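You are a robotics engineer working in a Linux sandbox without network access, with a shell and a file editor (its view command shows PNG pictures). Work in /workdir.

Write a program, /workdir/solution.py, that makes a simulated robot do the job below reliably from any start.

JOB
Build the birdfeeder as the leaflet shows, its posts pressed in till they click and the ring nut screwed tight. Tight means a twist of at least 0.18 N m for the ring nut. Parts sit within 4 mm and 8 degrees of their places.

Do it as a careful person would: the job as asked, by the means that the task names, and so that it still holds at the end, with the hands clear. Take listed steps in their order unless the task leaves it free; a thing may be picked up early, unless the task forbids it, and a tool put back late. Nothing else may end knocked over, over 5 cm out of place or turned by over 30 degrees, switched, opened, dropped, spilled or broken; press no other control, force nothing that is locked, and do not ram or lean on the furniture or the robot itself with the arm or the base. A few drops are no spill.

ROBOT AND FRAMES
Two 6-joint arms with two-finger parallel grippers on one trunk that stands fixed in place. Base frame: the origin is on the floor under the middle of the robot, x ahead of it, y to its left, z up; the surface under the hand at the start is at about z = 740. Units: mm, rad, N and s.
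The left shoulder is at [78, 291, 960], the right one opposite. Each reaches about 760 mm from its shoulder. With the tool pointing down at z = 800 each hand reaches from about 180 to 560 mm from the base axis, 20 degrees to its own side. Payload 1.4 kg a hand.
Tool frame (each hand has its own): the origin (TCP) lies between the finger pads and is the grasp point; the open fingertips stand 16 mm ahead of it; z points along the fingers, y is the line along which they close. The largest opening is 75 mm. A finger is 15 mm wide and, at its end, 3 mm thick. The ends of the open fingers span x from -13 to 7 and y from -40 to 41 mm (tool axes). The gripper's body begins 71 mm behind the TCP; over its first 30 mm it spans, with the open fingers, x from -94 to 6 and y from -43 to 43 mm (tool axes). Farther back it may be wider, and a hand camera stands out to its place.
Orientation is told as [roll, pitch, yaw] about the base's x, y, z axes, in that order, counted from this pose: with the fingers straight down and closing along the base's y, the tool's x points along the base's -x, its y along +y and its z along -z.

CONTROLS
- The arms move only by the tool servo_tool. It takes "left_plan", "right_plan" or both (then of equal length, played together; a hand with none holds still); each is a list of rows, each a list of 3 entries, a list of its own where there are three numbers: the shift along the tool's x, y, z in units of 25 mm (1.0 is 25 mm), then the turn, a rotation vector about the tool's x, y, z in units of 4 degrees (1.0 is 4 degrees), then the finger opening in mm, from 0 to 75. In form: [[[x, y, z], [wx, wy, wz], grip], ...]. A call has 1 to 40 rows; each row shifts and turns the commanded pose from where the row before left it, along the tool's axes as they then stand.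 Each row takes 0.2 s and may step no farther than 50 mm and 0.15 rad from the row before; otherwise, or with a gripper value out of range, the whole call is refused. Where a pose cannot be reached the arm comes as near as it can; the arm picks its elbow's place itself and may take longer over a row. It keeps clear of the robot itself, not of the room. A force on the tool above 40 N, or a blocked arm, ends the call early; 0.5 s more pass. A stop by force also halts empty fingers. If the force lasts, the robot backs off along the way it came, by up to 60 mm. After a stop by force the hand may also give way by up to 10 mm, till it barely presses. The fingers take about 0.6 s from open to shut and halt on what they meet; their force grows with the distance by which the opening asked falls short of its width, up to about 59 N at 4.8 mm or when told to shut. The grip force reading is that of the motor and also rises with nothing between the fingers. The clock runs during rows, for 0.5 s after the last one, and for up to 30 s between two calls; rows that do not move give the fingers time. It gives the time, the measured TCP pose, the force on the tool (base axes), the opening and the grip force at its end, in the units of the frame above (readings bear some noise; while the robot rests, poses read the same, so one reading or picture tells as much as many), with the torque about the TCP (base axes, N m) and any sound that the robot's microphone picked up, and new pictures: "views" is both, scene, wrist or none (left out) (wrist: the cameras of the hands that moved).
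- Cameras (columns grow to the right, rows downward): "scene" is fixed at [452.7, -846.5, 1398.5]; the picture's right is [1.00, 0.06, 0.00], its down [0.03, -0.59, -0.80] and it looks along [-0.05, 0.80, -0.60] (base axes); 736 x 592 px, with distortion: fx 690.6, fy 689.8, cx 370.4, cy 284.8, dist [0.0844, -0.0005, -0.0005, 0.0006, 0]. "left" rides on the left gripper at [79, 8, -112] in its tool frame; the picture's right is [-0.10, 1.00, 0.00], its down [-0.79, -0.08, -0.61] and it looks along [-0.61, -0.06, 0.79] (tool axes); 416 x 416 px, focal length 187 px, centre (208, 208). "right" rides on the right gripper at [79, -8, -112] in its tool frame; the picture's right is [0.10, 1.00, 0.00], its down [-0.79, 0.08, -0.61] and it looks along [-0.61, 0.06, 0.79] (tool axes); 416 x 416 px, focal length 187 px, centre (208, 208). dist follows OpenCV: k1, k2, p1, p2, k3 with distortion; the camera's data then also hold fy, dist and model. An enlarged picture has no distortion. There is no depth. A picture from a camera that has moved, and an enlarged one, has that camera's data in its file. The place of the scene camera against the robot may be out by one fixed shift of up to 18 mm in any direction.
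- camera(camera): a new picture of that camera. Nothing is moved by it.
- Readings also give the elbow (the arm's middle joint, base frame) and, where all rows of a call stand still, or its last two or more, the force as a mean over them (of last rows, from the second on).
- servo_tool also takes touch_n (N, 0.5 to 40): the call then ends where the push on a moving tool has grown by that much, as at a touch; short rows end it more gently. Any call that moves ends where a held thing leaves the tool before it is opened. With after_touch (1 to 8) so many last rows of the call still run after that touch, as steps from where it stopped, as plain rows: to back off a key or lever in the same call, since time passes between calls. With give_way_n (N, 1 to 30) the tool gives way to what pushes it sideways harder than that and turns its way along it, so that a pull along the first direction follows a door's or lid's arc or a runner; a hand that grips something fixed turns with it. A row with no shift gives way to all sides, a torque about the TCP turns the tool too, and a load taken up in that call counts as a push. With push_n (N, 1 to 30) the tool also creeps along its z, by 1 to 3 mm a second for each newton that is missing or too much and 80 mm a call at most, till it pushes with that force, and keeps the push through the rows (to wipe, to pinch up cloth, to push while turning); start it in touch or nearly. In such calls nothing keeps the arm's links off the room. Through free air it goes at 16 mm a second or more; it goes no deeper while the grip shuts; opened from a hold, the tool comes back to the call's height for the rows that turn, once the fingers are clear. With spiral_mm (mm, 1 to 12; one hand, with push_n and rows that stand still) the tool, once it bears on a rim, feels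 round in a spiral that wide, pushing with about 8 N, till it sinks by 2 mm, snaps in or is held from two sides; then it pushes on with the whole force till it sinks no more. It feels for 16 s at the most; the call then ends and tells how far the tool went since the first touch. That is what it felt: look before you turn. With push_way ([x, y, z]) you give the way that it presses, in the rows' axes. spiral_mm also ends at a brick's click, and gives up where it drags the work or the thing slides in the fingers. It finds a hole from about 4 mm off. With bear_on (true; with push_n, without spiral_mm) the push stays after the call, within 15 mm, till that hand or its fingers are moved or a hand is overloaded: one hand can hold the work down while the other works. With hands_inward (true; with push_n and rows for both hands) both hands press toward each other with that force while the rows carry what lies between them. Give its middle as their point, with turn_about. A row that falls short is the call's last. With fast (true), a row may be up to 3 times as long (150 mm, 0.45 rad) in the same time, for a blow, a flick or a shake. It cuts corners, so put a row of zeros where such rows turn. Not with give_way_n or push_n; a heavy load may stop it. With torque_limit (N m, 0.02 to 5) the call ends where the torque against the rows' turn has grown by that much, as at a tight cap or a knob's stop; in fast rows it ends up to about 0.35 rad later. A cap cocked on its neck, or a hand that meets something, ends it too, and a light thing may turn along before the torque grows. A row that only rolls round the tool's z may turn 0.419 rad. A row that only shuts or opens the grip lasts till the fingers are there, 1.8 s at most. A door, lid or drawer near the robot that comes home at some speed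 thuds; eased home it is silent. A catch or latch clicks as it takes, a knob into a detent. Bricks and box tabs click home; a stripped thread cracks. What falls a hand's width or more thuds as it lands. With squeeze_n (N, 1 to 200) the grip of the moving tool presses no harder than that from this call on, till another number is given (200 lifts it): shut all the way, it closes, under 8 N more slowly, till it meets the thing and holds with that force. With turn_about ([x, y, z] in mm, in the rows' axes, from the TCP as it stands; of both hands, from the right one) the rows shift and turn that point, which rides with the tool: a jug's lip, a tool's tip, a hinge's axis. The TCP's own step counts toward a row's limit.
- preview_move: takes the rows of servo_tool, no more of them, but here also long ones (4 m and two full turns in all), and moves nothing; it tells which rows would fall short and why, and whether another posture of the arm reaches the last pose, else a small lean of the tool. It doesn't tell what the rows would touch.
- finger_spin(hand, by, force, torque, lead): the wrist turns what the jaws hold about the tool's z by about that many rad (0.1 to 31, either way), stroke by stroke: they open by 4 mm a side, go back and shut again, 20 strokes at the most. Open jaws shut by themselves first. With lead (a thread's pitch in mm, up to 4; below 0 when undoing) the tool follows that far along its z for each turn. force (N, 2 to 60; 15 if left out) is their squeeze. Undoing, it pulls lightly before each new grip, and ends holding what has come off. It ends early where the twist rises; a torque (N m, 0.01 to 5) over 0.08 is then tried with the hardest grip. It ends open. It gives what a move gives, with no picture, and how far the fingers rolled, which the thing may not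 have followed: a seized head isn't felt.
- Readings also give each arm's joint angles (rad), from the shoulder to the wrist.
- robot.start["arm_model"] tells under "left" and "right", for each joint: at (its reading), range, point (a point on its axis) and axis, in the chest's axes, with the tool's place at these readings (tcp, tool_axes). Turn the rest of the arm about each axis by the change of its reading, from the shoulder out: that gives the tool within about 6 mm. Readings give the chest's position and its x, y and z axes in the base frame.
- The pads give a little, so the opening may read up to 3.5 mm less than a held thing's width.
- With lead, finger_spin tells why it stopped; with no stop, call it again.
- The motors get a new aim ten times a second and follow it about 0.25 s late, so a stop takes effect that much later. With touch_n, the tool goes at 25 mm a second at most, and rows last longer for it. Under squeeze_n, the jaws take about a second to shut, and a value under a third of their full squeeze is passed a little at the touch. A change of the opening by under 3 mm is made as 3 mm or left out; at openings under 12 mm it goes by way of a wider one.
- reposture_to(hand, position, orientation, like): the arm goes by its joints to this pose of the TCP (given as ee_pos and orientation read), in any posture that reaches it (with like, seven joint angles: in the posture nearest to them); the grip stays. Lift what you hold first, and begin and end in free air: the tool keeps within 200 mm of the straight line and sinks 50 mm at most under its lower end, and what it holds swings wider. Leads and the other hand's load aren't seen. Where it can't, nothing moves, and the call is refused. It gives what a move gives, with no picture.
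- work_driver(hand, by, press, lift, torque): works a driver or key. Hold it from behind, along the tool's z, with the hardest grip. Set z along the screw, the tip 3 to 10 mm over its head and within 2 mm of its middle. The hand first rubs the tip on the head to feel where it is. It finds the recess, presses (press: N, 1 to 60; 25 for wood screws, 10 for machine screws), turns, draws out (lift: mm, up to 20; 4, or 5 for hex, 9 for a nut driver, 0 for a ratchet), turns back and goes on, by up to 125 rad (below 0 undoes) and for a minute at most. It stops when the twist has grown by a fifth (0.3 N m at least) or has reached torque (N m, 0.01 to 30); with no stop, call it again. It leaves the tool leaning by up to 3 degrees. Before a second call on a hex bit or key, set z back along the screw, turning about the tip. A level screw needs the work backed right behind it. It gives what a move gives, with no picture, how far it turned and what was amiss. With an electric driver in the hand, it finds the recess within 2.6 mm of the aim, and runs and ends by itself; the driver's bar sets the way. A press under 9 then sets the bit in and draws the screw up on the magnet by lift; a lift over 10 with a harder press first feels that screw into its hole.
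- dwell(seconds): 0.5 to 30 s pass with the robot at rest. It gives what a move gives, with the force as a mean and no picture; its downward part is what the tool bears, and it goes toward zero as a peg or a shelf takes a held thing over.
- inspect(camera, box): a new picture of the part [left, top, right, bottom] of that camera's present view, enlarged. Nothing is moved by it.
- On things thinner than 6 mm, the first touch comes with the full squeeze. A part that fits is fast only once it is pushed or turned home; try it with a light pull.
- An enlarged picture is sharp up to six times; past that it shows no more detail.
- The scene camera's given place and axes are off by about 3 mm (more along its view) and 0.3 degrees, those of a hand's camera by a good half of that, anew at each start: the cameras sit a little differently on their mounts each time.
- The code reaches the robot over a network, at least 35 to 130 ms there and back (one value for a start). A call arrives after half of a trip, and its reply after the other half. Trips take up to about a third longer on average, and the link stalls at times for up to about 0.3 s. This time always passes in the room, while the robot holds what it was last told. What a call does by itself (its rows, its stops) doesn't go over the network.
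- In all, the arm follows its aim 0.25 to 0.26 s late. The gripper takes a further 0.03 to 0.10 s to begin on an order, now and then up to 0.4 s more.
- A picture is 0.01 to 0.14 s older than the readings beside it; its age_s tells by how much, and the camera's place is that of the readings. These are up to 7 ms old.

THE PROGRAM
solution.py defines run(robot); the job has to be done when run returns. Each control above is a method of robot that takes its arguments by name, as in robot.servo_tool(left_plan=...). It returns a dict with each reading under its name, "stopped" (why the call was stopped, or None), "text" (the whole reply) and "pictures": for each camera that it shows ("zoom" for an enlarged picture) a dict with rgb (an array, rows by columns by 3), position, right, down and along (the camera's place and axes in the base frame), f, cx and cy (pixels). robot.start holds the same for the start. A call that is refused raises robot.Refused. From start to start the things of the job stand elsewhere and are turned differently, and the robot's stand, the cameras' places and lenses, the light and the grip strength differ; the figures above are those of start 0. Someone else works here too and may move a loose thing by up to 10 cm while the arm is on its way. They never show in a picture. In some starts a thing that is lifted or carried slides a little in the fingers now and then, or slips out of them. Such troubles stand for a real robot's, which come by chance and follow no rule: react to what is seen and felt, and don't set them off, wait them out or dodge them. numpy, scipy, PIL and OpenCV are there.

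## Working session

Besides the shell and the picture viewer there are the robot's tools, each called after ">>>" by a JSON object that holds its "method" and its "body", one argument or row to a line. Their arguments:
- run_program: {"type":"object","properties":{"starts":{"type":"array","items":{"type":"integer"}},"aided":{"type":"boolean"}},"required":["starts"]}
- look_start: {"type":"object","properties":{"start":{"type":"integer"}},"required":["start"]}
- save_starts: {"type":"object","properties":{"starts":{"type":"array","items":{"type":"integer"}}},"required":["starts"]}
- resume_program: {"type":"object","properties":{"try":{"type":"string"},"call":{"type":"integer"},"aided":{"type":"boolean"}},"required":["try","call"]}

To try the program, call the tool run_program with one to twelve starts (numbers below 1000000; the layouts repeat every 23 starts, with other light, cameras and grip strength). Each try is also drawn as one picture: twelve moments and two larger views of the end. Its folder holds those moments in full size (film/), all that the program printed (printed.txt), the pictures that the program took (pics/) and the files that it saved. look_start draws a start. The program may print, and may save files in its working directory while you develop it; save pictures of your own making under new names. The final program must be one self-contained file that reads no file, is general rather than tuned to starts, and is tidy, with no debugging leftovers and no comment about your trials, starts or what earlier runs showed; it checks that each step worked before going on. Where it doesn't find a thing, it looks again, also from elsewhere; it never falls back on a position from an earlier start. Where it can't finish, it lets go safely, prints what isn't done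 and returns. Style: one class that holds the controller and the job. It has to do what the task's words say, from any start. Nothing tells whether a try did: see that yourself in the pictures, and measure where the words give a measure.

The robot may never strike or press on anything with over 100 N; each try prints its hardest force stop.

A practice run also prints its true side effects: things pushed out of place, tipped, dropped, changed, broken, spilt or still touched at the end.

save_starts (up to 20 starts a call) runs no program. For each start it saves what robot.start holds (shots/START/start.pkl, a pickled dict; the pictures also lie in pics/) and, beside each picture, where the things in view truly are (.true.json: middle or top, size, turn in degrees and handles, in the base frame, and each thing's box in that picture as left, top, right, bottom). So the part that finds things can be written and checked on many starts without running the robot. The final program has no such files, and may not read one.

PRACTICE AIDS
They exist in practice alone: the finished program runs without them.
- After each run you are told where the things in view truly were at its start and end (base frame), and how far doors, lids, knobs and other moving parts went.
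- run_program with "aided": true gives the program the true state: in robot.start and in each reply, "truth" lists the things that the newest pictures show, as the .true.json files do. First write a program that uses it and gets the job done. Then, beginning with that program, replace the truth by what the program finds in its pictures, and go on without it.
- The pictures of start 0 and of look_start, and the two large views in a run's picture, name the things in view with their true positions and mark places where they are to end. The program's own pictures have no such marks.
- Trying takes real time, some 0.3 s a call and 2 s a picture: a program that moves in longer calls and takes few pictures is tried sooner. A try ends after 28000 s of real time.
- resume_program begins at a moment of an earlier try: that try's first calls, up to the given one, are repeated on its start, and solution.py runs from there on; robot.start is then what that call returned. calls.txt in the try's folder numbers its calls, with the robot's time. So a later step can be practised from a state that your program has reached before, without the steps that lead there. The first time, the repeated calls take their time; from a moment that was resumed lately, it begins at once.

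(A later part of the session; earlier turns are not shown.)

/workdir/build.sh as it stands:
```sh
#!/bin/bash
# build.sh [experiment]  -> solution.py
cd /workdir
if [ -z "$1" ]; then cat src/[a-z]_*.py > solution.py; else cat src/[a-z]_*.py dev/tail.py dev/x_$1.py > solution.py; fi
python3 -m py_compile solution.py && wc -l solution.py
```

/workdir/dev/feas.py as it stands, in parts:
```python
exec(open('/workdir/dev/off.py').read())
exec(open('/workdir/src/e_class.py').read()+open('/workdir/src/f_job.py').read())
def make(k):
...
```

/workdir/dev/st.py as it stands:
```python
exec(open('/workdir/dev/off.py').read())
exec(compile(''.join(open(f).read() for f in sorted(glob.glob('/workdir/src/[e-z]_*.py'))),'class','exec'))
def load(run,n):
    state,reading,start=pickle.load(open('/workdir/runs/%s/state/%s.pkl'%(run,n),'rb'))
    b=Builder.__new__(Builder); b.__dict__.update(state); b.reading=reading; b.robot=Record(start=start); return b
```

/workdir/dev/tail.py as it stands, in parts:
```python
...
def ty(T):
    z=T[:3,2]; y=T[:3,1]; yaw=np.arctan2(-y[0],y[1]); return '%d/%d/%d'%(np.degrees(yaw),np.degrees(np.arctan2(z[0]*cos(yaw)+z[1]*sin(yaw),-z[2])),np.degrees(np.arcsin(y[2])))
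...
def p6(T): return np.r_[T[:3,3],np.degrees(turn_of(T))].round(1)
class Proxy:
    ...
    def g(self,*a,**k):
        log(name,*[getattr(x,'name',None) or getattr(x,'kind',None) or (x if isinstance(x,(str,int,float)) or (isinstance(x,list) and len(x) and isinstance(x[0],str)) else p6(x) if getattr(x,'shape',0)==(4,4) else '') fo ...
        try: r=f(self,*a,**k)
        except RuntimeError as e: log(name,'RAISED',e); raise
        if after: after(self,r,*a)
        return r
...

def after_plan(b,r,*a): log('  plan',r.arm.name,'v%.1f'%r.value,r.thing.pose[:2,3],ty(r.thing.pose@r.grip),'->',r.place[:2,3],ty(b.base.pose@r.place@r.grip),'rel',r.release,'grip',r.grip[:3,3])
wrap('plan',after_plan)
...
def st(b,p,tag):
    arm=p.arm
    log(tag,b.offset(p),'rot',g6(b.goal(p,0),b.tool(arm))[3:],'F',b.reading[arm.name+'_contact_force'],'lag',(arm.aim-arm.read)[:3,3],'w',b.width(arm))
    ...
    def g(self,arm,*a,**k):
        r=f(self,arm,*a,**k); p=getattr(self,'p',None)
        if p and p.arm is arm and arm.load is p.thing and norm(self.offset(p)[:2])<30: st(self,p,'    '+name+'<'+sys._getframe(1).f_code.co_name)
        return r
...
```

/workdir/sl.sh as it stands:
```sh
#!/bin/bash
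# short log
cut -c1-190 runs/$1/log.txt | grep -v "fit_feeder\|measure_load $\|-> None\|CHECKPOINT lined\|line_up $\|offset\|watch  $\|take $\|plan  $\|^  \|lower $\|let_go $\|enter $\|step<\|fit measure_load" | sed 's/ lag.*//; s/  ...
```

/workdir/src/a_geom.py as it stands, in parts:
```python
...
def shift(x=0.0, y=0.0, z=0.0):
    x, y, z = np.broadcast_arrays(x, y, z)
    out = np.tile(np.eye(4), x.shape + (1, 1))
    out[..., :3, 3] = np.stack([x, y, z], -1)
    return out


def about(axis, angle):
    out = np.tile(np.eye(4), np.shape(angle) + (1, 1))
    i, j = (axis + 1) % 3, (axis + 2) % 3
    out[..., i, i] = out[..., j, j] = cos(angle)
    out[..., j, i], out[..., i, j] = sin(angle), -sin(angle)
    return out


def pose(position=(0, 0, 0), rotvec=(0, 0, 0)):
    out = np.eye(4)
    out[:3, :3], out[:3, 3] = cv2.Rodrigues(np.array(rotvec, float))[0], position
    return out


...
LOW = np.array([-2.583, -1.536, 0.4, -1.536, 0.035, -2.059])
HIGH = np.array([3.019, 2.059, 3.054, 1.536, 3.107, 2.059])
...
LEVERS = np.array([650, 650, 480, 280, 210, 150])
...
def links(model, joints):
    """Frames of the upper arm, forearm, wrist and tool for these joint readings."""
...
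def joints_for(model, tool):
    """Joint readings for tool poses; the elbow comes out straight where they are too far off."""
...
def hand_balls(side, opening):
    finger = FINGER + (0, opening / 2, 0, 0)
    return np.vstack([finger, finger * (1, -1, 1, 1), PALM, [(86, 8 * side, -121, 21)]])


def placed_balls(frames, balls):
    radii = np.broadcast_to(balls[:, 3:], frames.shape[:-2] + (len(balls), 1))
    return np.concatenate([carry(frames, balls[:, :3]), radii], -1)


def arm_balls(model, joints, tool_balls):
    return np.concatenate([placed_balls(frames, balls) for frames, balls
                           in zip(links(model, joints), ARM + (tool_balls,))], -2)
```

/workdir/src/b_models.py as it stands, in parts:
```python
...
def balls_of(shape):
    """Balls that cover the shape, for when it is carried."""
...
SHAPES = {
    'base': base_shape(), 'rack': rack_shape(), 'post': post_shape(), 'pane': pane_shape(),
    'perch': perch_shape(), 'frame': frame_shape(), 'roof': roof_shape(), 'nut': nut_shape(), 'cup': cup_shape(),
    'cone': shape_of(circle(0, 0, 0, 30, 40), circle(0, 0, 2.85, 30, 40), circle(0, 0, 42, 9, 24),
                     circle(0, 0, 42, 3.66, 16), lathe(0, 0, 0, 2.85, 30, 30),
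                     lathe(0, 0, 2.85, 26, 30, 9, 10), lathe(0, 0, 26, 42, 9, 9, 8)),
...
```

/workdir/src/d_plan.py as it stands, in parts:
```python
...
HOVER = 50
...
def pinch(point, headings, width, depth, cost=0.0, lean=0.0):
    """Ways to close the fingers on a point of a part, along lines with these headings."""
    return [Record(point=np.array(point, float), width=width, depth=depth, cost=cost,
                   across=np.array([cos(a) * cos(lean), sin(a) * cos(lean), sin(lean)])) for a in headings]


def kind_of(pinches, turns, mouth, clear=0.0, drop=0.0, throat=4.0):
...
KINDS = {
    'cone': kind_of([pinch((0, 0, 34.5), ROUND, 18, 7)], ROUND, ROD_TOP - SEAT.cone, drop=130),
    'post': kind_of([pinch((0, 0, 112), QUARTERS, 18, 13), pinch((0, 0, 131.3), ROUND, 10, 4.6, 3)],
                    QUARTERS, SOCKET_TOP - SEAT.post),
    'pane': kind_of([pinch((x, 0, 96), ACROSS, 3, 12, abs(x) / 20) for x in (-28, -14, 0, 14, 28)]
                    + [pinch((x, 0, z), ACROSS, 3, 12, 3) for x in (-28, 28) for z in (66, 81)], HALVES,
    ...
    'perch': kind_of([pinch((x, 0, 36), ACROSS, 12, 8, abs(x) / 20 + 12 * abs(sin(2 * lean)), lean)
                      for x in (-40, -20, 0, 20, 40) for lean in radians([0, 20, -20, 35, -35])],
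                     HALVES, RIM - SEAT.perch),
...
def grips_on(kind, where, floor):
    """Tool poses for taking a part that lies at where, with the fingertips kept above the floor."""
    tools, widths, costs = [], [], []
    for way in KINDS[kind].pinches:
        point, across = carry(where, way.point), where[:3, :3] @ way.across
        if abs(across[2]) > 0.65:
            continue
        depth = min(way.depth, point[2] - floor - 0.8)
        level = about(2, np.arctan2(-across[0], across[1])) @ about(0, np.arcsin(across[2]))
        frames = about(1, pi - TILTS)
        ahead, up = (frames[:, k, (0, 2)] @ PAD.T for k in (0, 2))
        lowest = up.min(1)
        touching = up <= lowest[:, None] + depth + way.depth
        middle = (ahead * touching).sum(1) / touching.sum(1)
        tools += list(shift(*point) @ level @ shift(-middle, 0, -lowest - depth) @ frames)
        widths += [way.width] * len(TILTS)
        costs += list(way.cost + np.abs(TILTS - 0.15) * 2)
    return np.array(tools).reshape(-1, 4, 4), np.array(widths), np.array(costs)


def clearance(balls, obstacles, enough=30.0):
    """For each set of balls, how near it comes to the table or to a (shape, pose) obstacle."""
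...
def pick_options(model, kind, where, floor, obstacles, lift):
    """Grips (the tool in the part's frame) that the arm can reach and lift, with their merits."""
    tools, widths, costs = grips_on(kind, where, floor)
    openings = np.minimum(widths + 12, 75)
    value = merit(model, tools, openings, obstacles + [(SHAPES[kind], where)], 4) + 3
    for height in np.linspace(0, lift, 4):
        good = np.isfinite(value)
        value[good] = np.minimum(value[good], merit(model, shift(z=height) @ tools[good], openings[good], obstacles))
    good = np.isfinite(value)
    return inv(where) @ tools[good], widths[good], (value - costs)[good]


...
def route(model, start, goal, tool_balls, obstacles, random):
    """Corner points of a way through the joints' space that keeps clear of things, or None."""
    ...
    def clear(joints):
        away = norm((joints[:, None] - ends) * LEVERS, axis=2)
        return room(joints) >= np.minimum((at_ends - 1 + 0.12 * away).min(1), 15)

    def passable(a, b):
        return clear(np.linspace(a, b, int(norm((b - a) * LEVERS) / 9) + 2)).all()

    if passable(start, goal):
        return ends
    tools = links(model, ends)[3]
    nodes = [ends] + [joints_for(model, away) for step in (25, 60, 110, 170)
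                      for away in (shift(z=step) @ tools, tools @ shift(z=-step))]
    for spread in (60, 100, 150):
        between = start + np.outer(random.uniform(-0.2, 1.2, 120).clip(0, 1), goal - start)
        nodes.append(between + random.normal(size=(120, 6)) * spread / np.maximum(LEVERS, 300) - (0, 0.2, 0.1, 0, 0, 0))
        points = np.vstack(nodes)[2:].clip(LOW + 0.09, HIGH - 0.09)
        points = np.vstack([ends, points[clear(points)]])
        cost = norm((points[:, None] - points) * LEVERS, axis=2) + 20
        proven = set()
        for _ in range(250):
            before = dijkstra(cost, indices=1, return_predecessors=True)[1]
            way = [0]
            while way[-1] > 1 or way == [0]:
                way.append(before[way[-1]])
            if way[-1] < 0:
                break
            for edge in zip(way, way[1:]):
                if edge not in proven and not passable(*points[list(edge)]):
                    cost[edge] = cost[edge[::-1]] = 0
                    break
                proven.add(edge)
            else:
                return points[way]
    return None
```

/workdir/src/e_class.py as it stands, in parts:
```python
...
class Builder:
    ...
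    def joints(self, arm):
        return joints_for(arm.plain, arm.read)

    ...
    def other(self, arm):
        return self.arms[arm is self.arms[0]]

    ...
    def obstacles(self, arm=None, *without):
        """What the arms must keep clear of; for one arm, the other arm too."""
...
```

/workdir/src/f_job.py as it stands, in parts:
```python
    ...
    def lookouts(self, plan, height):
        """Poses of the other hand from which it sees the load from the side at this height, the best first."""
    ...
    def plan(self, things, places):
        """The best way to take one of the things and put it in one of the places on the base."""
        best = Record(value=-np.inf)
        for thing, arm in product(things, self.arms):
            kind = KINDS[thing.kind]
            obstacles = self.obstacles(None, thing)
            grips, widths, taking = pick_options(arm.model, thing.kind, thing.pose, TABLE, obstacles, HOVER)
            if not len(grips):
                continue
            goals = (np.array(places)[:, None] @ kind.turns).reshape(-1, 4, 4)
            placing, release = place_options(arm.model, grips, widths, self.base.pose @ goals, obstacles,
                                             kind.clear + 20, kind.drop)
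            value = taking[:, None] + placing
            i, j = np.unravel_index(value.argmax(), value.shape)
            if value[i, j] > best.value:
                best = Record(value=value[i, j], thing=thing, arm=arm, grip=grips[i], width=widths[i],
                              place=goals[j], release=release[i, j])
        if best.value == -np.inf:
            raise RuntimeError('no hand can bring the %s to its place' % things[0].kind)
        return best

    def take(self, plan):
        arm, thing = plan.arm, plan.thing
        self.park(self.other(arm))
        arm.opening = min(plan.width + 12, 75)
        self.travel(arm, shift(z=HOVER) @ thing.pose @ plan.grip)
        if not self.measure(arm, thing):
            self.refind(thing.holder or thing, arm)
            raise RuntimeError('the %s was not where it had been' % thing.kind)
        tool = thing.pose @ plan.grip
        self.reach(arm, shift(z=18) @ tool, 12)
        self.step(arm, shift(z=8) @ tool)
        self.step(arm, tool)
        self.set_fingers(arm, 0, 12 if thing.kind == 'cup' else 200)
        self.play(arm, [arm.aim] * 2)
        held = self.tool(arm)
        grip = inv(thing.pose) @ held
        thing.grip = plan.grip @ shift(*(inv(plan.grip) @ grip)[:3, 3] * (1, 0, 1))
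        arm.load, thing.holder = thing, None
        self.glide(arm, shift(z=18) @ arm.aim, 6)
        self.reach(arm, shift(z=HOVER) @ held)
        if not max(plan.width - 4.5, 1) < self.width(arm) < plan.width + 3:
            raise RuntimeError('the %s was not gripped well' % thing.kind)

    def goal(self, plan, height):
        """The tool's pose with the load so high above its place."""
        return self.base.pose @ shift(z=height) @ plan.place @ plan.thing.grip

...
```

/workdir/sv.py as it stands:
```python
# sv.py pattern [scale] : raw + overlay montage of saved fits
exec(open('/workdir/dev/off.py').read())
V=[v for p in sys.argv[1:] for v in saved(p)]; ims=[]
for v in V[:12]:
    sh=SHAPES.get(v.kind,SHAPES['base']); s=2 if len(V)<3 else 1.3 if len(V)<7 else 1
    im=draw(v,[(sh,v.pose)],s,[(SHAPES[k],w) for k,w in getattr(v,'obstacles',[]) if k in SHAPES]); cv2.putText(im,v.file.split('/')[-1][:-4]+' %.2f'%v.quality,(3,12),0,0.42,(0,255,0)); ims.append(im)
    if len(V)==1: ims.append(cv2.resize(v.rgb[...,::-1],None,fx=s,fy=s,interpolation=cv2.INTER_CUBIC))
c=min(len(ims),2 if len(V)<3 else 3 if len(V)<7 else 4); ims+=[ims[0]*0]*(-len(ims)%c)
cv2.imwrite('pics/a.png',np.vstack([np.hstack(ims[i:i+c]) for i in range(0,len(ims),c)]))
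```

```bash
cd /workdir && ./sl.sh 032_start0 | tail -60
```

```text
[569 833s] resumed 030_start0 569 832.8 [array([-0.1, 0. , 0. ]), array([0. , 0. , 0.2])]
[569 833s] plan left v11.8 [248.53 -2.12] -43/0/0 -> [-107. 0.] 0/0/0 rel 0.0 grip [-0.57 0. 44. ]
[572 842s] fit measure perch q1.00 77 [ 8.15 0.9 -1.13 -1.52 0.55 -0.7 ]
[579 850s] held 11.0 [ 1. -0. -0.93 0. 0. 0. ]
[583 860s] eye [ 18.29 -279.33 264.04] 92/49/0
[585 860s] seen True [ -4.6 1.82 126.29] rot [-0.39 0.32 -0.42] F [-1.8, -0.4, -1.0]
[586 863s] glide<step [-0.55 0.7 32.53] rot [-0.46 0.08 0.03] F [-0.2, 0.8, 1.2]
[588 864s] seen True [-0.37 0.44 24.98] rot [-0.45 0.03 0.01] F [-0.2, 1.2, 0.9]
[590 865s] seen True [ 0.7 0.41 17.19] rot [0.13 0.11 0.17] F [-3.4, 1.1, 0.7]
[592 867s] seen True [ 1.59 -0.45 18.71] rot [-0.03 -0.34 0. ] F [-0.1, -0.1, 0.5]
[594 869s] seen True [ 1.27 0.2 17.88] rot [-0.01 0.03 0.04] F [-1.7, 0.2, 1.4]
[596 870s] seen True [ 0.44 0.04 17. ] rot [-0.03 -0.01 0.1 ] F [0.7, -0.6, 1.5]
[597 872s] glide<enter [0.65 0.49 8.94] rot [-0.02 0.06 0.13] F [-1.1, 0.4, 2.2]
[598 873s] glide<reach [-0.75 0.7 -0.14] rot [-0.3 0.06 0.19] F [1.4, -0.7, 6.8]
[601 876s] glide<reach [-1.25 0.05 33.95] rot [-0.01 0.28 0.02] F [0.7, 0.7, -1.5]
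[602 876s] CHECKPOINT placed perch
[602 876s] plan right v10.7 [593.21 35.47] 75/45/0 -> [107. -0.] 0/44/0 rel 0.0 grip [-44.44 0. 44.26]
[605 882s] fit measure perch q0.89 85 [-2.88 2.18 0.5 0.37 -0.8 0.43]
[612 890s] held 11.0 [ 0.58 0. -0.54 0. -0. -0. ]
[616 899s] eye [-370.93 174.25 182.51] -58/50/0
[618 899s] seen True [-0.19 1.72 34.44] rot [-0.36 1.13 -0.03] F [0.6, 1.6, -1.0]
[621 901s] seen True [-0.02 1.02 28.22] rot [ 0.14 0.11 -0.28] F [0.1, 0.4, 2.0]
[624 902s] seen True [ 0.34 0.07 17.56] rot [ 0.64 -0.28 -0.17] F [-1.2, -0.1, 0.9]
[625 904s] glide<enter [0.84 0.27 8.97] rot [ 0.66 -0.35 -0.17] F [-0.4, 0.4, 1.9]
[626 905s] glide<reach [0.58 0.34 0.04] rot [-0.1 -0.29 -0.27] F [-2.4, -0.6, 7.8]
[629 908s] glide<reach [-0.56 -0.29 34.35] rot [-0.18 -0.07 0.01] F [0.2, -0.5, -2.5]
[630 908s] CHECKPOINT placed perch
[630 908s] plan right v6.2 [ 647.63 -362.64] 67/12/-20 -> [ -0. -107.] 89/13/-20 rel 0.0 grip [-1.27 3.11 44.54]
[633 916s] fit measure perch q0.84 79 [ 9.14 -0.48 0.39 1.63 -0.76 1.16]
[640 924s] held 11.0 [-0.42 0. 0.33 -0. -0. -0. ]
[640 924s] line_up RAISED there is no free way for the right hand
[640 924s] Traceback (most recent call last):
RuntimeError: there is no free way for the right hand

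[640 924s] CHECKPOINT exc
```

```bash
cd /workdir && python3 - <<'E'
exec(open('/workdir/dev/st.py').read())
b=load('032_start0',640); self=b; plan=b.p
arm, eye, kind = plan.arm, self.other(plan.arm), KINDS[plan.thing.kind]
for h in (kind.mouth+5,kind.clear+50,kind.clear+110): print(h,len(b.lookouts(plan,h)))
balls = np.vstack([hand_balls(arm.side, 11), placed_balls(inv(arm.load.grip), balls_of(SHAPES[arm.load.kind]))])
ob=b.obstacles(arm)
for q in (b.joints(arm),joints_for(arm.model,b.goal(plan,kind.clear+20))):
    B=arm_balls(arm.model,q,balls); print(q,clearance(B[None],ob),[(i,clearance(B[None],[o])[0].round(1)) for i,o in enumerate(ob) if clearance(B[None],[o])[0]<29])
for k in range(4):
    t=time.time(); r=route(arm.model,b.joints(arm),joints_for(arm.model,b.goal(plan,kind.clear+20)),balls,ob,b.random); print(r,time.time()-t)
E
```

```text
20.5 42
65.5 38
125.5 33
[-0.07  1.12  0.75  0.87  1.45 -1.24] [30.] []
[ 1.1   0.73  1.46  0.58  1.77 -0.5 ] [18.76] [(0, np.float64(18.8)), (13, np.float64(26.7)), (15, np.float64(26.7))]
None 10.415107011795044
None 9.331684350967407
None 9.181801557540894
None 9.457054853439331
```

```bash
cd /workdir && python3 - <<'E'
exec(open('/workdir/dev/st.py').read())
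b=load('032_start0',640); self=b; plan=b.p
arm, eye, kind = plan.arm, self.other(plan.arm), KINDS[plan.thing.kind]
balls = np.vstack([hand_balls(arm.side, 11), placed_balls(inv(arm.load.grip), balls_of(SHAPES[arm.load.kind]))])
ob=b.obstacles(arm); g=b.goal(plan,kind.clear+20)
q0,q1=b.joints(arm),joints_for(arm.model,g)
print(clearance(arm_balls(arm.model,np.linspace(q0,q1,25),balls),ob))
print(clearance(arm_balls(arm.model,joints_for(arm.model,shift(z=np.arange(0,200,10))@g),balls),ob))
print(clearance(arm_balls(arm.model,joints_for(arm.model,g@shift(z=-np.arange(0,200,10))),balls),ob))
print(clearance(arm_balls(arm.model,joints_for(arm.model,shift(y=-np.arange(0,200,10))@g),balls),ob))
print(p6(g) if 0 else g, [(t.kind,t.pose[:3,3]) for t in b.things if t.kind in('rack','base')])
E
```

```text
[ 30.    30.    30.    30.    30.    30.    30.    30.    30.    30.    30.    25.94  24.28  19.28   2.77  -3.31  -4.76 -10.65 -11.84 -14.84 -14.4  -11.43   3.16  14.8
  18.76]
[18.76 28.76 30.   30.   30.   30.   30.   30.   30.   30.   30.   30.   30.   30.   30.   30.   30.   30.   30.   30.  ]
[18.76 27.91 30.   30.   30.   30.   30.   30.   30.   30.   30.   30.   30.   30.   30.   30.   30.   30.   30.   30.  ]
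[18.76 18.75 13.79 10.31  9.09  9.4  11.56 16.12 18.67 14.98 10.84  9.09  9.02 10.57 14.49 18.6  20.1  20.73 20.78 20.83]
[[  0.07  -0.94   0.33 326.93]
 [ -0.97   0.     0.22 100.59]
 [ -0.21  -0.34  -0.92 827.81]
 [  0.     0.     0.     1.  ]] [('base', array([437.14, 101.9 , 739.09])), ('rack', array([ 523.2 , -199.51,  741.51]))]
```

```bash
cd /workdir && python3 - <<'E'
s=open('src/d_plan.py').read()
s=s.replace("""    for spread in (60, 100, 150):
        between = start + np.outer(random.uniform(-0.2, 1.2, 120).clip(0, 1), goal - start)
        nodes.append(between + random.normal(size=(120, 6)) * spread / np.maximum(LEVERS, 300) - (0, 0.2, 0.1, 0, 0, 0))
        points = np.vstack(nodes)[2:].clip(LOW + 0.09, HIGH - 0.09)
        points = np.vstack([ends, points[clear(points)]])
""","""    for count, spread in ((0, 0), (20, 60), (60, 100), (150, 150)):
        between = start + np.outer(random.uniform(-0.2, 1.2, count).clip(0, 1), goal - start) - (0, 0.25, 0.15, 0, 0, 0)
        nodes.append(between + random.normal(size=(count, 6)) * spread / np.maximum(LEVERS, 300))
        points = np.vstack(nodes)[2:].clip(LOW + 0.09, HIGH - 0.09)
        points = np.vstack([ends, points[clear(points)]])
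""")
s=s.replace("""                    cost[edge] = cost[edge[::-1]] = 0
""","""                    cost[edge] = cost[edge[::-1]] = np.inf
                    cost[list(edge)] += 10
""")
open('src/d_plan.py','w').write(s)
E
python3 - <<'E'
exec(open('/workdir/dev/st.py').read())
b=load('032_start0',640); self=b; plan=b.p
arm, eye, kind = plan.arm, self.other(plan.arm), KINDS[plan.thing.kind]
balls = np.vstack([hand_balls(arm.side, 11), placed_balls(inv(arm.load.grip), balls_of(SHAPES[arm.load.kind]))])
ob=b.obstacles(arm)
for k in range(2):
    t=time.time(); r=route(arm.model,b.joints(arm),joints_for(arm.model,b.goal(plan,kind.clear+20)),balls,ob,b.random); print(links(arm.model,r)[3][:,:3,3],time.time()-t)
E
./build.sh job
```

```text
[[ 651.49 -362.5   829.54]
 [ 270.12   62.57  983.46]
 [ 326.93  100.59  827.81]] 0.5587584972381592
[[ 651.49 -362.5   829.54]
 [ 270.12   62.57  983.46]
 [ 326.93  100.59  827.81]] 0.5630273818969727
1609 solution.py
```

>>> {"method": "resume_program", "body": {
  "try": "032_start0",
  "call": 630
}}

```text
start 0: the program ran to its end; ended at 1028 s after 130 calls; force stops 0; side effects: birds perch is still touched; picture: runs/033_start0/film.png
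truly, at the start (base frame, mm): birdfeeder base middle [435.0, 100.0, 851.0], turned -90.0 degrees; seed cone middle [310.0, 356.0, 761.0], turned 91.0 degrees; amber pane middle [468.0, -137.0, 798.0], turned -91.0 degrees; bird perch middle [251.0, -178.0, 761.0], turned -146.0 degrees; amber pane middle [467.0, -261.0, 798.0], turned -91.0 degrees; bird perch middle [589.0, 35.0, 761.0], turned -104.0 degrees; amber pane middle [416.0, -137.0, 798.0], turned -91.0 degrees; bird perch middle [252.0, 0.0, 761.0], turned -43.0 degrees; amber pane middle [415.0, -261.0, 798.0], turned -91.0 degrees; bird perch middle [654.0, -365.0, 761.0], turned -112.0 degrees; jelly cup middle [609.0, 178.0, 753.0], turned 144.0 degrees; jelly cup middle [259.0, 202.0, 753.0], turned -123.0 degrees; top frame middle [291.0, 491.0, 746.0], turned -169.0 degrees; birdfeeder roof middle [606.0, 424.0, 773.0], turned -77.0 degrees; roof washer middle [252.0, 98.0, 742.0], turned 177.0 degrees; corner post middle [526.0, -95.0, 812.0], turned -91.0 degrees
truly, at the end (base frame, mm): birdfeeder base middle [440.0, 101.0, 851.0], turned -91.0 degrees; seed cone middle [439.0, 101.0, 769.0], turned 166.0 degrees; amber pane middle [440.0, 146.0, 818.0], turned 0.0 degrees; bird perch middle [547.0, 100.0, 769.0], turned -91.0 degrees; amber pane middle [395.0, 102.0, 818.0], turned -90.0 degrees; bird perch middle [439.0, -6.0, 769.0], turned 179.0 degrees; amber pane middle [485.0, 100.0, 818.0], turned -91.0 degrees; bird perch middle [441.0, 208.0, 769.0], turned -1.0 degrees; amber pane middle [439.0, 56.0, 818.0], turned 179.0 degrees; bird perch middle [335.0, 102.0, 789.0], turned -90.0 degrees; jelly cup middle [362.0, 180.0, 761.0], turned 102.0 degrees; jelly cup middle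 [360.0, 24.0, 761.0], turned -171.0 degrees; top frame middle [291.0, 491.0, 746.0], turned -169.0 degrees; birdfeeder roof middle [606.0, 424.0, 773.0], turned -77.0 degrees; roof washer middle [252.0, 98.0, 742.0], turned 177.0 degrees; corner post middle [485.0, 145.0, 816.0], turned 179.0 degrees
EXC
```

```bash
cd /workdir && cut -c1-190 runs/033_start0/log.txt | grep -v "fit_feeder\|measure_load $\|step<" | sed 's/ [0-9]*w\]/]/; s/  */ /g' | head -70
```

```text
[630 908s] resumed 032_start0 630 908.3 [array([-0.1, -0.1, 0.1]), array([0. , 0.1, 0.2])]
[630 908s] plan 
[630 908s] plan right v6.2 [ 647.63 -362.64] 67/12/-20 -> [ -0. -107.] 89/13/-20 rel 0.0 grip [-1.27 3.11 44.54]
[630 908s] take 
[633 916s] fit measure perch q0.88 83 [ 9.21 -0.21 0.5 1.68 -0.76 1.2 ]
[640 924s] held 11.0 [ 0.17 0. 0.44 -0. -0. -0. ]
[640 924s] line_up 
[642 931s] watch 
[644 935s] eye [ 94.64 248.09 182.02] -75/37/0
[646 935s] fit measure_load perch q0.51 79 [ 3.39 -1.3 -0.84 0.99 1.65 -0.56]
[646 935s] fit measure_load perch q0.50 77 [ 3.29 -1.16 -0.78 0.89 1.65 -0.7 ]
[646 935s] fit measure_load perch q0.29 43 [ 2.12 -1.22 -2.75 1.64 -2.74 -0.11]
[646 935s] fit measure_load perch q0.21 35 [-2.4 0.21 8.04 0.28 -2.69 -0.21]
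[646 935s] fit measure_load perch q0.28 42 [ 0.85 -0.16 -2.68 0.23 -4.6 -0.15]
[646 935s] fit measure_load perch q0.21 35 [ 0.27 0.16 2.51 0.2 -0.94 0.01]
[646 935s] fit measure_load perch q0.22 31 [-0.55 0.68 -0.85 -0.83 -4.7 -0.53]
[646 935s] fit measure_load perch q0.24 38 [ 5.07 -0.37 -2.28 -0.02 2.66 0.88]
[646 935s] fit measure_load perch q0.21 18 [ 1.76 2.43 -1.67 -0.53 6.11 0.71]
[646 935s] fit measure_load perch q0.21 32 [ 7.84 -0.54 -1.07 0.13 3.13 1.02]
[646 935s] seen True [ 1.73 -1.69 37. ] rot [-1.73 -0.97 -0.39] F [-1.9, -1.9, 1.8] lag [ 0.44 -0.98 -1.82] w 11.0
[649 938s] fit measure_load perch q0.54 82 [ 0.13 -1.16 0.73 2.72 -0.05 -0. ]
[649 938s] fit measure_load perch q0.53 80 [ 0.12 -1.16 0.73 2.72 -0.05 0.01]
[649 938s] fit measure_load perch q0.33 49 [-0.81 1.01 -1.77 -0.24 -4.23 0.2 ]
[649 938s] fit measure_load perch q0.32 49 [-3.95 0.07 7.66 0.98 -1.41 1.55]
[649 938s] fit measure_load perch q0.30 35 [ -2.49 1.24 -10.76 -0.46 3.13 -0.32]
[649 938s] fit measure_load perch q0.24 36 [-1.52 0.86 3.08 0.08 -0.06 0.26]
[649 938s] fit measure_load perch q0.25 32 [-3.93 1.51 0.62 -0.87 -4.44 -0.03]
[649 938s] fit measure_load perch q0.24 32 [ 2.6 0.48 -2.22 0.01 2.86 0.82]
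[649 938s] fit measure_load perch q0.22 17 [ 0.74 1.77 0.45 0.49 -0.51 1.02]
[649 938s] fit measure_load perch q0.26 33 [ 3.8 0.38 -1.68 0.14 -0.6 0.94]
[649 938s] seen True [ 0.08 1.6 24.39] rot [ 0.21 -2.9 -0.71] F [-0.7, 1.2, 0.8] lag [ 0.36 -0.68 -1.72] w 11.0
[649 938s] offset [ 0.08 1.6 24.39]
[649 938s] CHECKPOINT lined perch
[649 938s] enter 
[652 940s] fit measure_load perch q0.62 94 [ 0.14 -1.33 0.47 2.21 -0.19 -0.76]
[652 940s] seen True [-1.3 0.59 17.53] rot [ 0.37 -2.4 0.33] F [-2.9, -4.7, 0.0] lag [ 1.25 -1.76 -1.31] w 11.0
[655 943s] fit measure_load perch q0.62 91 [-0.14 0.43 -0.02 -0.59 -0.08 0.1 ]
[655 943s] seen True [ 1.12 -0.12 16.97] rot [-0.04 0.33 0.18] F [0.1, -0.3, 1.3] lag [ 0.89 -0.35 -0.39] w 11.0
[658 945s] fit measure_load perch q0.64 98 [-0.31 -1.35 0.23 1.92 0.06 -0.36]
[658 945s] seen True [ 0.28 1.57 19.06] rot [-0.13 -1.62 -0.01] F [-0.2, -2.5, 1.6] lag [ 1.49 -0.72 -1.46] w 11.0
[661 947s] fit measure_load perch q0.63 97 [ 0.07 0.22 -0.08 -0.3 0.06 0.03]
[661 947s] seen True [-0.37 -0.06 17.92] rot [ 0.02 -0.38 0.13] F [0.3, 0.9, 1.7] lag [ 0.82 -0.23 -1.41] w 11.0
[662 947s] reply {'stopped': "stopped in row 2 (right hand): the force on the tool changed by as much as was asked; the commanded pose now lies on the row's line, as far along as the
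[662 949s] glide<enter [-1.07 0.61 16.49] rot [ 0.08 -0.55 0.14] F [1.2, 4.8, 2.8] lag [0. 0. 0.] w 11.0
[663 950s] glide<reach [-0.18 -0.5 24.75] rot [-0.21 0.34 0.19] F [2.5, 4.7, -2.0] lag [ 0.24 -0.36 2.73] w 11.0
[664 951s] glide<reach [-0.09 -0.59 19.15] rot [-0.1 0.34 0.2 ] F [0.8, 2.2, 0.0] lag [ 0.32 -0.13 -0.67] w 11.0
[666 951s] fit measure_load perch q0.65 99 [ 0.26 -0.57 0.42 0.98 -0.2 -0.34]
[666 951s] seen True [ 0.77 -0.02 18.66] rot [-0.07 -0.71 0.21] F [0.8, 2.2, 0.0] lag [0.79 0.69 0.35] w 11.0
[667 951s] reply {'stopped': "stopped in row 2 (right hand): the force on the tool changed by as much as was asked; the commanded pose now lies on the row's line, as far along as the
[667 953s] glide<enter [ 0.22 0.37 17.08] rot [-0.02 -0.86 0.28] F [-0.8, -1.0, 1.6] lag [0. 0. 0.] w 11.0
[668 954s] glide<reach [-0.56 0.33 24.84] rot [ 0.21 0.02 -0.12] F [-0.5, -0.7, -2.8] lag [-0.35 -0.44 2.66] w 11.0
[669 955s] glide<reach [-0.54 0.24 20.14] rot [ 0.26 0.02 -0.12] F [0.3, 0.5, 1.7] lag [-0.27 -0.32 -1.64] w 11.0
[671 955s] fit measure_load perch q0.60 92 [-0.28 -0.16 -0.26 0.18 0.15 0.02]
[671 955s] seen True [ 0.41 -0.18 19.66] rot [ 0.05 -0.16 -0.22] F [0.3, 0.5, 1.7] lag [ 0.14 0.23 -1.57] w 11.0
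[672 955s] reply {'stopped': "stopped in row 3 (right hand): the force on the tool changed by as much as was asked; the commanded pose now lies on the row's line, as far along as the
[672 957s] glide<enter [-0.24 0.86 16.74] rot [ 0.09 -0.31 -0.29] F [-0.9, 0.0, 1.2] lag [0. 0. 0.] w 11.0
[673 958s] glide<reach [ 1.19 -0.22 23.83] rot [-0.08 0.02 -0.26] F [-0.9, 0.1, -2.5] lag [0.21 1.05 3.68] w 11.0
[674 959s] glide<reach [ 0.45 -0.31 20.42] rot [ 0.04 0.02 -0.2 ] F [0.7, 0.7, 1.1] lag [ 0.28 0.48 -1.92] w 11.0
[676 959s] fit measure_load perch q0.60 91 [ 0.56 0.34 -0.04 -0.48 0.1 0.06]
[676 959s] seen True [ 1.86 -0.87 19.92] rot [-0.23 0.49 -0.25] F [0.7, 0.7, 1.1] lag [ 0.71 1.38 -1.32] w 11.0
[679 961s] fit measure_load perch q0.64 97 [-0.05 0.37 -0.13 -0.57 -0.06 0.19]
[679 961s] seen True [ 1.11 -0.65 17.88] rot [-0.29 1.09 -0.14] F [-0.5, 0.6, 1.6] lag [ 1.08 1.16 -0.95] w 11.0
[680 961s] reply {'stopped': "stopped in row 2 (right hand): the force on the tool changed by as much as was asked; the commanded pose now lies on the row's line, as far along as the
[680 963s] glide<enter [ 0.28 -0.3 16.8 ] rot [-0.14 1.05 -0.02] F [-0.5, -1.0, 0.1] lag [0. 0. 0.] w 11.0
[681 964s] glide<reach [-0.77 -0.66 23.82] rot [ 0.2 0.33 -0.03] F [0.0, -0.9, -2.5] lag [ 0.41 -0.66 3.66] w 11.0
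[682 965s] glide<reach [-0.57 -1. 18.13] rot [0.32 0.27 0.07] F [-0.1, 0.8, 1.2] lag [ 0.78 -0.33 0.36] w 11.0
[684 965s] fit measure_load perch q0.59 89 [-0.04 -0.08 0.06 0.11 -0.05 -0.02]
[684 965s] fit measure_load perch q0.59 89 [-0.04 -0.08 0.06 0.1 -0.05 -0.02]
[684 965s] fit measure_load perch q0.34 49 [ 4.7 -0.86 4.38 0.66 2.45 -2.31]
[684 965s] fit measure_load perch q0.33 47 [ 2.25 0.05 5.45 -0.09 0.02 0.69]
```

```bash
cd /workdir && python3 sv.py '033_start0/v/0661_measure_load*' '033_start0/v/0671_measure_load*' '033_start0/v/0671_fit*'
```

```text
(no output)
```

View /workdir/pics/a.png

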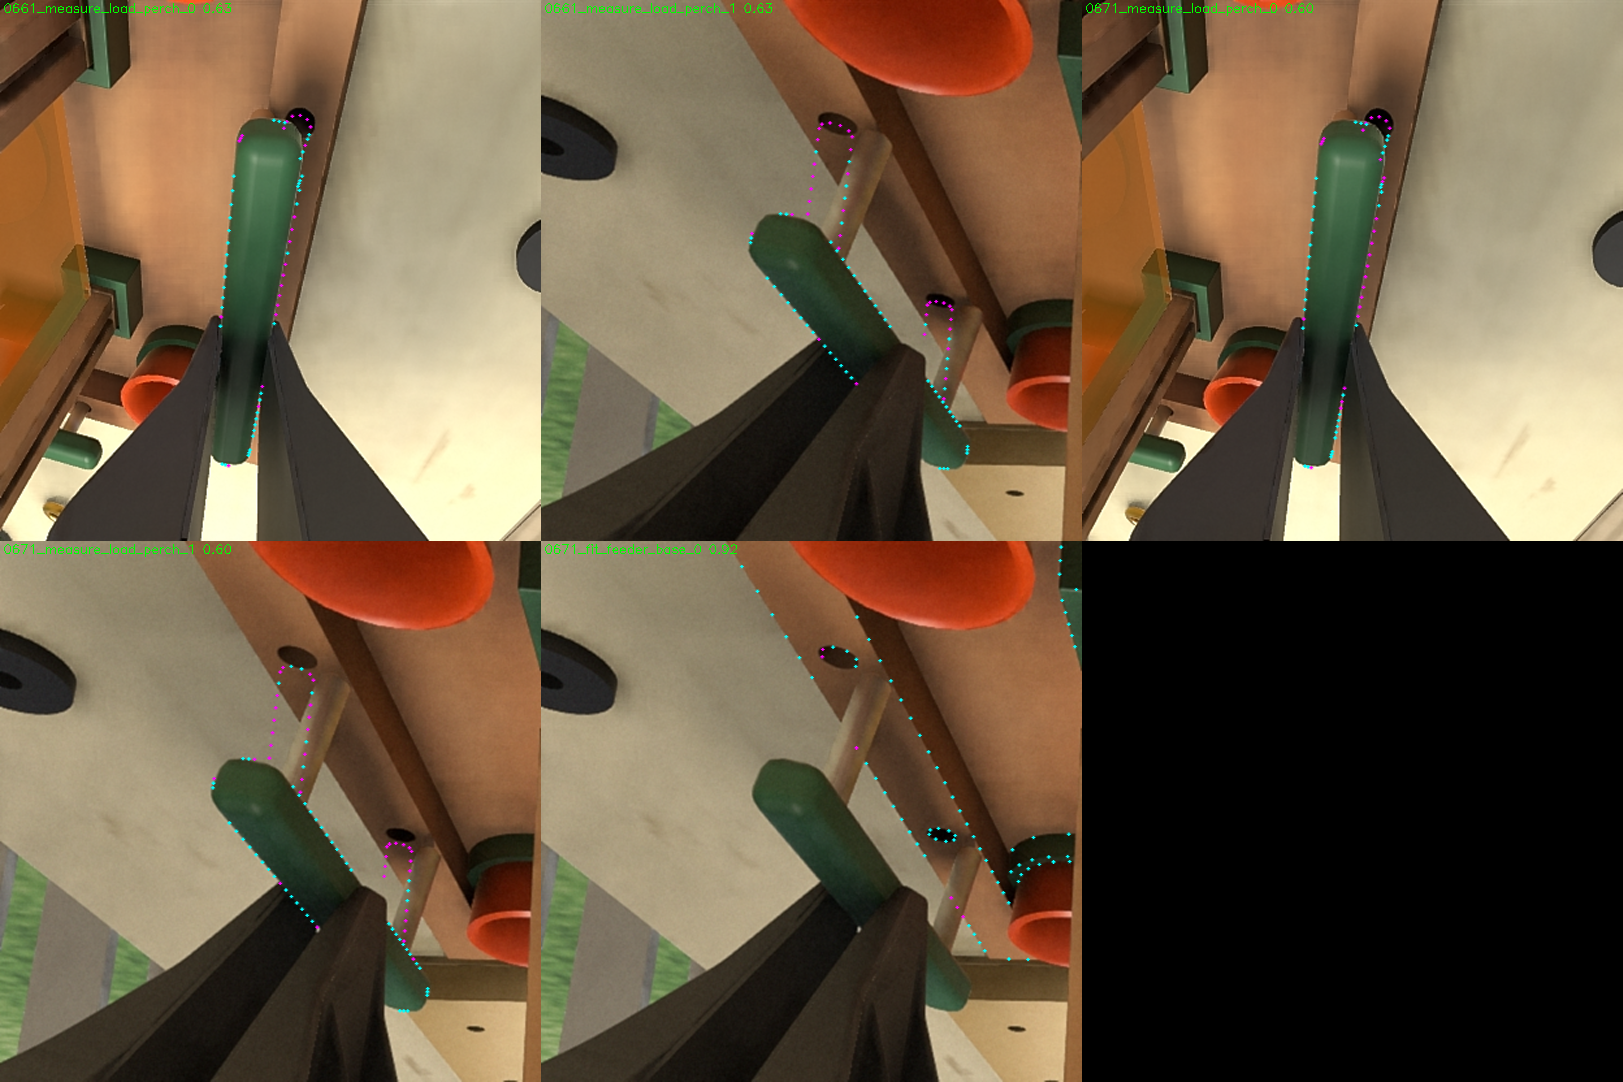

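```bash
cd /workdir && python3 - <<'E'
s=open('src/d_plan.py').read()
s=s.replace('''    """Ways to close the fingers on a point of a part, along lines with these headings."""
    return [Record(point=np.array(point, float), width=width, depth=depth, cost=cost,
                   across=np.array([cos(a) * cos(lean), sin(a) * cos(lean), sin(lean)])) for a in headings]
''','''    """Ways to close the fingers on a point of a part, along lines with these headings.
    Fingers that come with a lean roll the part square to themselves."""
    return [Record(point=np.array(point, float), width=width, depth=depth, cost=cost, lean=lean,
                   across=np.array([cos(a), sin(a), 0])) for a in headings]
''')
s=s.replace("radians([0, 20, -20, 35, -35])","radians([0, 14, -14, 28, -28])")
s=s.replace('''    """Tool poses for taking a part that lies at where, with the fingertips kept above the floor."""
    tools, widths, costs = [], [], []''','''    """Tool poses for taking a part that lies at where, with the fingertips kept above the floor,
    and the grips (the tool in the part's frame) that come of them."""
    tools, grips, widths, costs = [], [], [], []''')
s=s.replace('''        tools += list(shift(*point) @ level @ shift(-middle, 0, -lowest - depth) @ frames)
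''','''        frames = shift(-middle, 0, -lowest - depth) @ frames
        tools += list(shift(*point) @ level @ about(0, way.lean) @ frames)
        grips += list(inv(where) @ shift(*point) @ level @ frames)
''')
s=s.replace("return np.array(tools).reshape(-1, 4, 4), np.array(widths), np.array(costs)","return np.reshape(tools, (-1, 4, 4)), np.reshape(grips, (-1, 4, 4)), np.array(widths), np.array(costs)")
s=s.replace('''    """Grips (the tool in the part's frame) that the arm can reach and lift, with their merits."""
    tools, widths, costs = grips_on''','''    """The ways of grips_on that the arm can reach and lift from, in the part's frame, with their merits."""
    tools, grips, widths, costs = grips_on''')
s=s.replace("return inv(where) @ tools[good], widths[good], (value - costs)[good]","return inv(where) @ tools[good], grips[good], widths[good], (value - costs)[good]")
open('src/d_plan.py','w').write(s)
s=open('src/f_job.py').read()
s=s.replace("grips, widths, taking = pick_options","picks, grips, widths, taking = pick_options")
s=s.replace("arm=arm, grip=grips[i], width=widths[i],\n                              place","arm=arm, pick=picks[i], grip=grips[i],\n                              width=widths[i], place")
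s=s.replace("shift(z=HOVER) @ thing.pose @ plan.grip)","shift(z=HOVER) @ thing.pose @ plan.pick)")
s=s.replace("tool = thing.pose @ plan.grip","tool = thing.pose @ plan.pick")
s=s.replace("""        grip = inv(thing.pose) @ held
        thing.grip = plan.grip @ shift(*(inv(plan.grip) @ grip)[:3, 3] * (1, 0, 1))
""","""        thing.grip = plan.grip @ shift(*(inv(tool) @ held)[:3, 3] * (1, 0, 1))
""")
open('src/f_job.py','w').write(s)
s=open('dev/tail.py').read()
s=s.replace("ty(r.thing.pose@r.grip)","ty(r.thing.pose@r.pick)")
open('dev/tail.py','w').write(s)
E
cat dev/feas.py; ./build.sh job
```

```text
exec(open('/workdir/dev/off.py').read())
exec(open('/workdir/src/e_class.py').read()+open('/workdir/src/f_job.py').read())
def make(k):
    b=Builder.__new__(Builder); b.things=[]; b.random=np.random.default_rng(0)
    b.arms=[Record(name=n,side=s,model=arm_model(s),plain=arm_model(s),load=None) for n,s in SIDE.items()]
    for kind,T in sorted(truth(k),key=lambda x:x[0]!='base'):
        if kind not in('post','pane'): b.add(kind,T)
    return b
if __name__=='__main__':
  for k in map(int,sys.argv[1:]):
    b=make(k); out=[]; t0=time.time()
    for kind in ('cone','post','pane','cup','perch','frame','roof','washer'):
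        free=sorted(seats(kind),key=lambda s:-(b.base.pose@s)[0,3]); o=kind+':'
        while free:
            loose=[t for t in b.all_of(kind) if t.holder is not b.base]
            if not loose: o+=' unknown'; break
            try:
                p=b.plan(loose,free[:1]); t=p.thing; o+=' %s%s(%.0f)'%(p.arm.name[0],ty(t.pose@p.grip).split('/')[1],p.value)+('^%d'%p.release if p.release else '')
            except RuntimeError: t=loose[0]; o+=' FAIL%s'%[l.pose[:2,3].round().tolist() for l in loose]
            t.pose,t.holder=b.base.pose@free.pop(0),b.base
        out.append(o)
    print(k,b.base.pose[:2,3],int(np.degrees(yaw_of(b.base.pose))),' | '.join(out),'%.0fs'%(time.time()-t0),flush=True)
1612 solution.py
```

>>> {"method": "resume_program", "body": {
  "try": "032_start0",
  "call": 630
}}

```text
start 0: the program ran to its end; ended at 1024 s after 72 calls; force stops 0; side effects: birds roof is still touched; picture: runs/034_start0/film.png
truly, at the start (base frame, mm): birdfeeder base middle [435.0, 100.0, 851.0], turned -90.0 degrees; seed cone middle [310.0, 356.0, 761.0], turned 91.0 degrees; amber pane middle [468.0, -137.0, 798.0], turned -91.0 degrees; bird perch middle [251.0, -178.0, 761.0], turned -146.0 degrees; amber pane middle [467.0, -261.0, 798.0], turned -91.0 degrees; bird perch middle [589.0, 35.0, 761.0], turned -104.0 degrees; amber pane middle [416.0, -137.0, 798.0], turned -91.0 degrees; bird perch middle [252.0, 0.0, 761.0], turned -43.0 degrees; amber pane middle [415.0, -261.0, 798.0], turned -91.0 degrees; bird perch middle [654.0, -365.0, 761.0], turned -112.0 degrees; jelly cup middle [609.0, 178.0, 753.0], turned 144.0 degrees; jelly cup middle [259.0, 202.0, 753.0], turned -123.0 degrees; top frame middle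 [291.0, 491.0, 746.0], turned -169.0 degrees; birdfeeder roof middle [606.0, 424.0, 773.0], turned -77.0 degrees; roof washer middle [252.0, 98.0, 742.0], turned 177.0 degrees; corner post middle [526.0, -95.0, 812.0], turned -91.0 degrees
truly, at the end (base frame, mm): birdfeeder base middle [439.0, 101.0, 851.0], turned -91.0 degrees; seed cone middle [439.0, 101.0, 769.0], turned 166.0 degrees; amber pane middle [440.0, 146.0, 818.0], turned 0.0 degrees; bird perch middle [547.0, 100.0, 769.0], turned -91.0 degrees; amber pane middle [395.0, 102.0, 818.0], turned -90.0 degrees; bird perch middle [439.0, -6.0, 769.0], turned 179.0 degrees; amber pane middle [484.0, 100.0, 818.0], turned -91.0 degrees; amber pane middle [439.0, 56.0, 818.0], turned 179.0 degrees; bird perch middle [332.0, 102.0, 769.0], turned -91.0 degrees; jelly cup middle [362.0, 180.0, 761.0], turned 102.0 degrees; jelly cup middle [360.0, 24.0, 761.0], turned -171.0 degrees; top frame middle [440.0, 100.0, 880.0], turned -91.0 degrees; birdfeeder roof middle [434.0, 103.0, 1006.0], turned -91.0 degrees; roof washer middle [252.0, 98.0, 742.0], turned 177.0 degrees; corner post middle [484.0, 55.0, 816.0], turned -1.0 degrees; corner post middle [394.0, 56.0, 816.0], turned -89.0 degrees
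EXC
```

```bash
cd /workdir && ./sl.sh 034_start0 | tail -60
```

```text
[653 952s] reply {'hardest press of base, trunk or arm so far': '75 N', 'stops so far': 1} []
[655 953s] seen True [-0.06 -0.47 19.29] rot [ 0.07 0.01 -0.12] F [0.5, 0.8, 1.8]
[656 953s] reply {'hardest press of base, trunk or arm so far': '75 N', 'stops so far': 1} []
[656 955s] glide<enter [-0.48 0.67 7.09] rot [ 0.05 0.09 -0.18] F [-0.2, -0.2, 1.8]
[657 955s] reply {'hardest press of base, trunk or arm so far': '75 N', 'stops so far': 1} []
[657 956s] glide<reach [-1.53 -2.07 1.07] rot [-0.02 0.1 0.28] F [3.2, 2.0, 4.3]
[658 956s] reply {'hardest press of base, trunk or arm so far': '75 N', 'stops so far': 1} []
[659 958s] reply {'hardest press of base, trunk or arm so far': '75 N', 'stops so far': 1} []
[660 959s] reply {'hardest press of base, trunk or arm so far': '75 N', 'stops so far': 1} []
[660 960s] glide<reach [-0.55 -2.49 34.08] rot [-0. 0.08 0.22] F [0.7, 1.0, -1.7]
[661 960s] CHECKPOINT placed perch
[661 960s] plan left v10.6 [296.97 492.2 ] 10/-11/0 -> [0. 0.] 89/-11/0 rel 0.0 grip [ 2.54 44.5 17.9 ]
[662 960s] reply {'hardest press of base, trunk or arm so far': '75 N', 'stops so far': 1} []
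[663 966s] reply {'hardest press of base, trunk or arm so far': '75 N', 'stops so far': 1} []
[664 970s] fit measure frame q0.99 204 [-0.68 0.12 1.6 0.13 0.66 0.13]
[665 970s] reply {'hardest press of base, trunk or arm so far': '75 N', 'stops so far': 1} []
[666 972s] reply {'hardest press of base, trunk or arm so far': '75 N', 'stops so far': 1} []
[667 973s] reply {'hardest press of base, trunk or arm so far': '75 N', 'stops so far': 1} []
[668 974s] reply {'hardest press of base, trunk or arm so far': '75 N', 'stops so far': 1} []
[669 975s] reply {'hardest press of base, trunk or arm so far': '75 N', 'stops so far': 1} []
[670 976s] reply {'hardest press of base, trunk or arm so far': '75 N', 'stops so far': 1} []
[671 977s] reply {'hardest press of base, trunk or arm so far': '75 N', 'stops so far': 1} []
[671 978s] held 28.1 [-0.42 0. -0.7 0. -0. 0. ]
[672 978s] reply {'hardest press of base, trunk or arm so far': '75 N', 'stops so far': 1} []
[674 984s] reply {'hardest press of base, trunk or arm so far': '75 N', 'stops so far': 1} []
[675 989s] eye [ 56.02 -336.87 160.09] 66/49/0
[677 989s] seen True [ 0.01 -5.95 102.88] rot [1.18 0.38 0.34] F [2.4, -0.2, -0.4]
[678 989s] reply {'hardest press of base, trunk or arm so far': '75 N', 'stops so far': 1} []
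[678 992s] glide<step [-1.93 -0.19 28.82] rot [ 0.07 -0.24 0.45] F [-0.5, -0.3, 1.3]
[679 992s] reply {'hardest press of base, trunk or arm so far': '75 N', 'stops so far': 1} []
[681 993s] seen True [ 1.51 -1.39 20.68] rot [ 0.1 -0.24 0.17] F [0.3, -0.8, 1.5]
[682 993s] reply {'hardest press of base, trunk or arm so far': '75 N', 'stops so far': 1} []
[684 995s] seen True [-0.26 0.5 13.05] rot [ 0.12 -0.24 0.18] F [-1.9, 1.1, -0.4]
[685 995s] reply {'hardest press of base, trunk or arm so far': '75 N', 'stops so far': 1} []
[685 996s] glide<enter [-2.13 0.15 4.32] rot [ 0.05 -0.32 0.17] F [-0.4, -1.2, 1.0]
[686 996s] reply {'hardest press of base, trunk or arm so far': '75 N', 'stops so far': 1} []
[686 997s] glide<reach [ 0.7 -1.32 -0.69] rot [-0.01 -0.04 -0.18] F [2.3, 2.0, 10.9]
[687 997s] reply {'hardest press of base, trunk or arm so far': '75 N', 'stops so far': 1} []
[688 998s] reply {'hardest press of base, trunk or arm so far': '75 N', 'stops so far': 1} []
[689 999s] reply {'hardest press of base, trunk or arm so far': '75 N', 'stops so far': 1} []
[689 1002s] glide<reach [ 1.62 -2.06 105.74] rot [ 0.33 0.07 -0.29] F [-1.1, 0.3, -2.1]
[690 1002s] CHECKPOINT placed frame
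[690 1002s] plan left v12.6 [616.46 433.45] -33/35/1 -> [0. 0.] -45/35/0 rel 0.0 grip [-2.34 2.34 64.61]
[691 1002s] reply {'hardest press of base, trunk or arm so far': '75 N', 'stops so far': 1} []
[692 1006s] reply {'hardest press of base, trunk or arm so far': '75 N', 'stops so far': 1} []
[693 1011s] fit measure roof q0.83 140 [-3.62 -8.55 2.48 -2.7 0.19 1.3 ]
[694 1011s] reply {'hardest press of base, trunk or arm so far': '75 N', 'stops so far': 1} []
[695 1013s] reply {'hardest press of base, trunk or arm so far': '75 N', 'stops so far': 1} []
[696 1014s] reply {'hardest press of base, trunk or arm so far': '75 N', 'stops so far': 1} []
[697 1014s] reply {'hardest press of base, trunk or arm so far': '75 N', 'stops so far': 1} []
[698 1015s] reply {'hardest press of base, trunk or arm so far': '75 N', 'stops so far': 1} []
[699 1016s] reply {'hardest press of base, trunk or arm so far': '75 N', 'stops so far': 1} []
[700 1018s] reply {'hardest press of base, trunk or arm so far': '75 N', 'stops so far': 1} []
[700 1019s] held 28.8 [ 0.7 -0. -0.42 0. -0. 0. ]
[701 1019s] reply {'hardest press of base, trunk or arm so far': '75 N', 'stops so far': 1} []
[702 1024s] line_up RAISED the base was not where it had been
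[702 1024s] Traceback (most recent call last):
RuntimeError: the base was not where it had been

[702 1024s] CHECKPOINT exc
```

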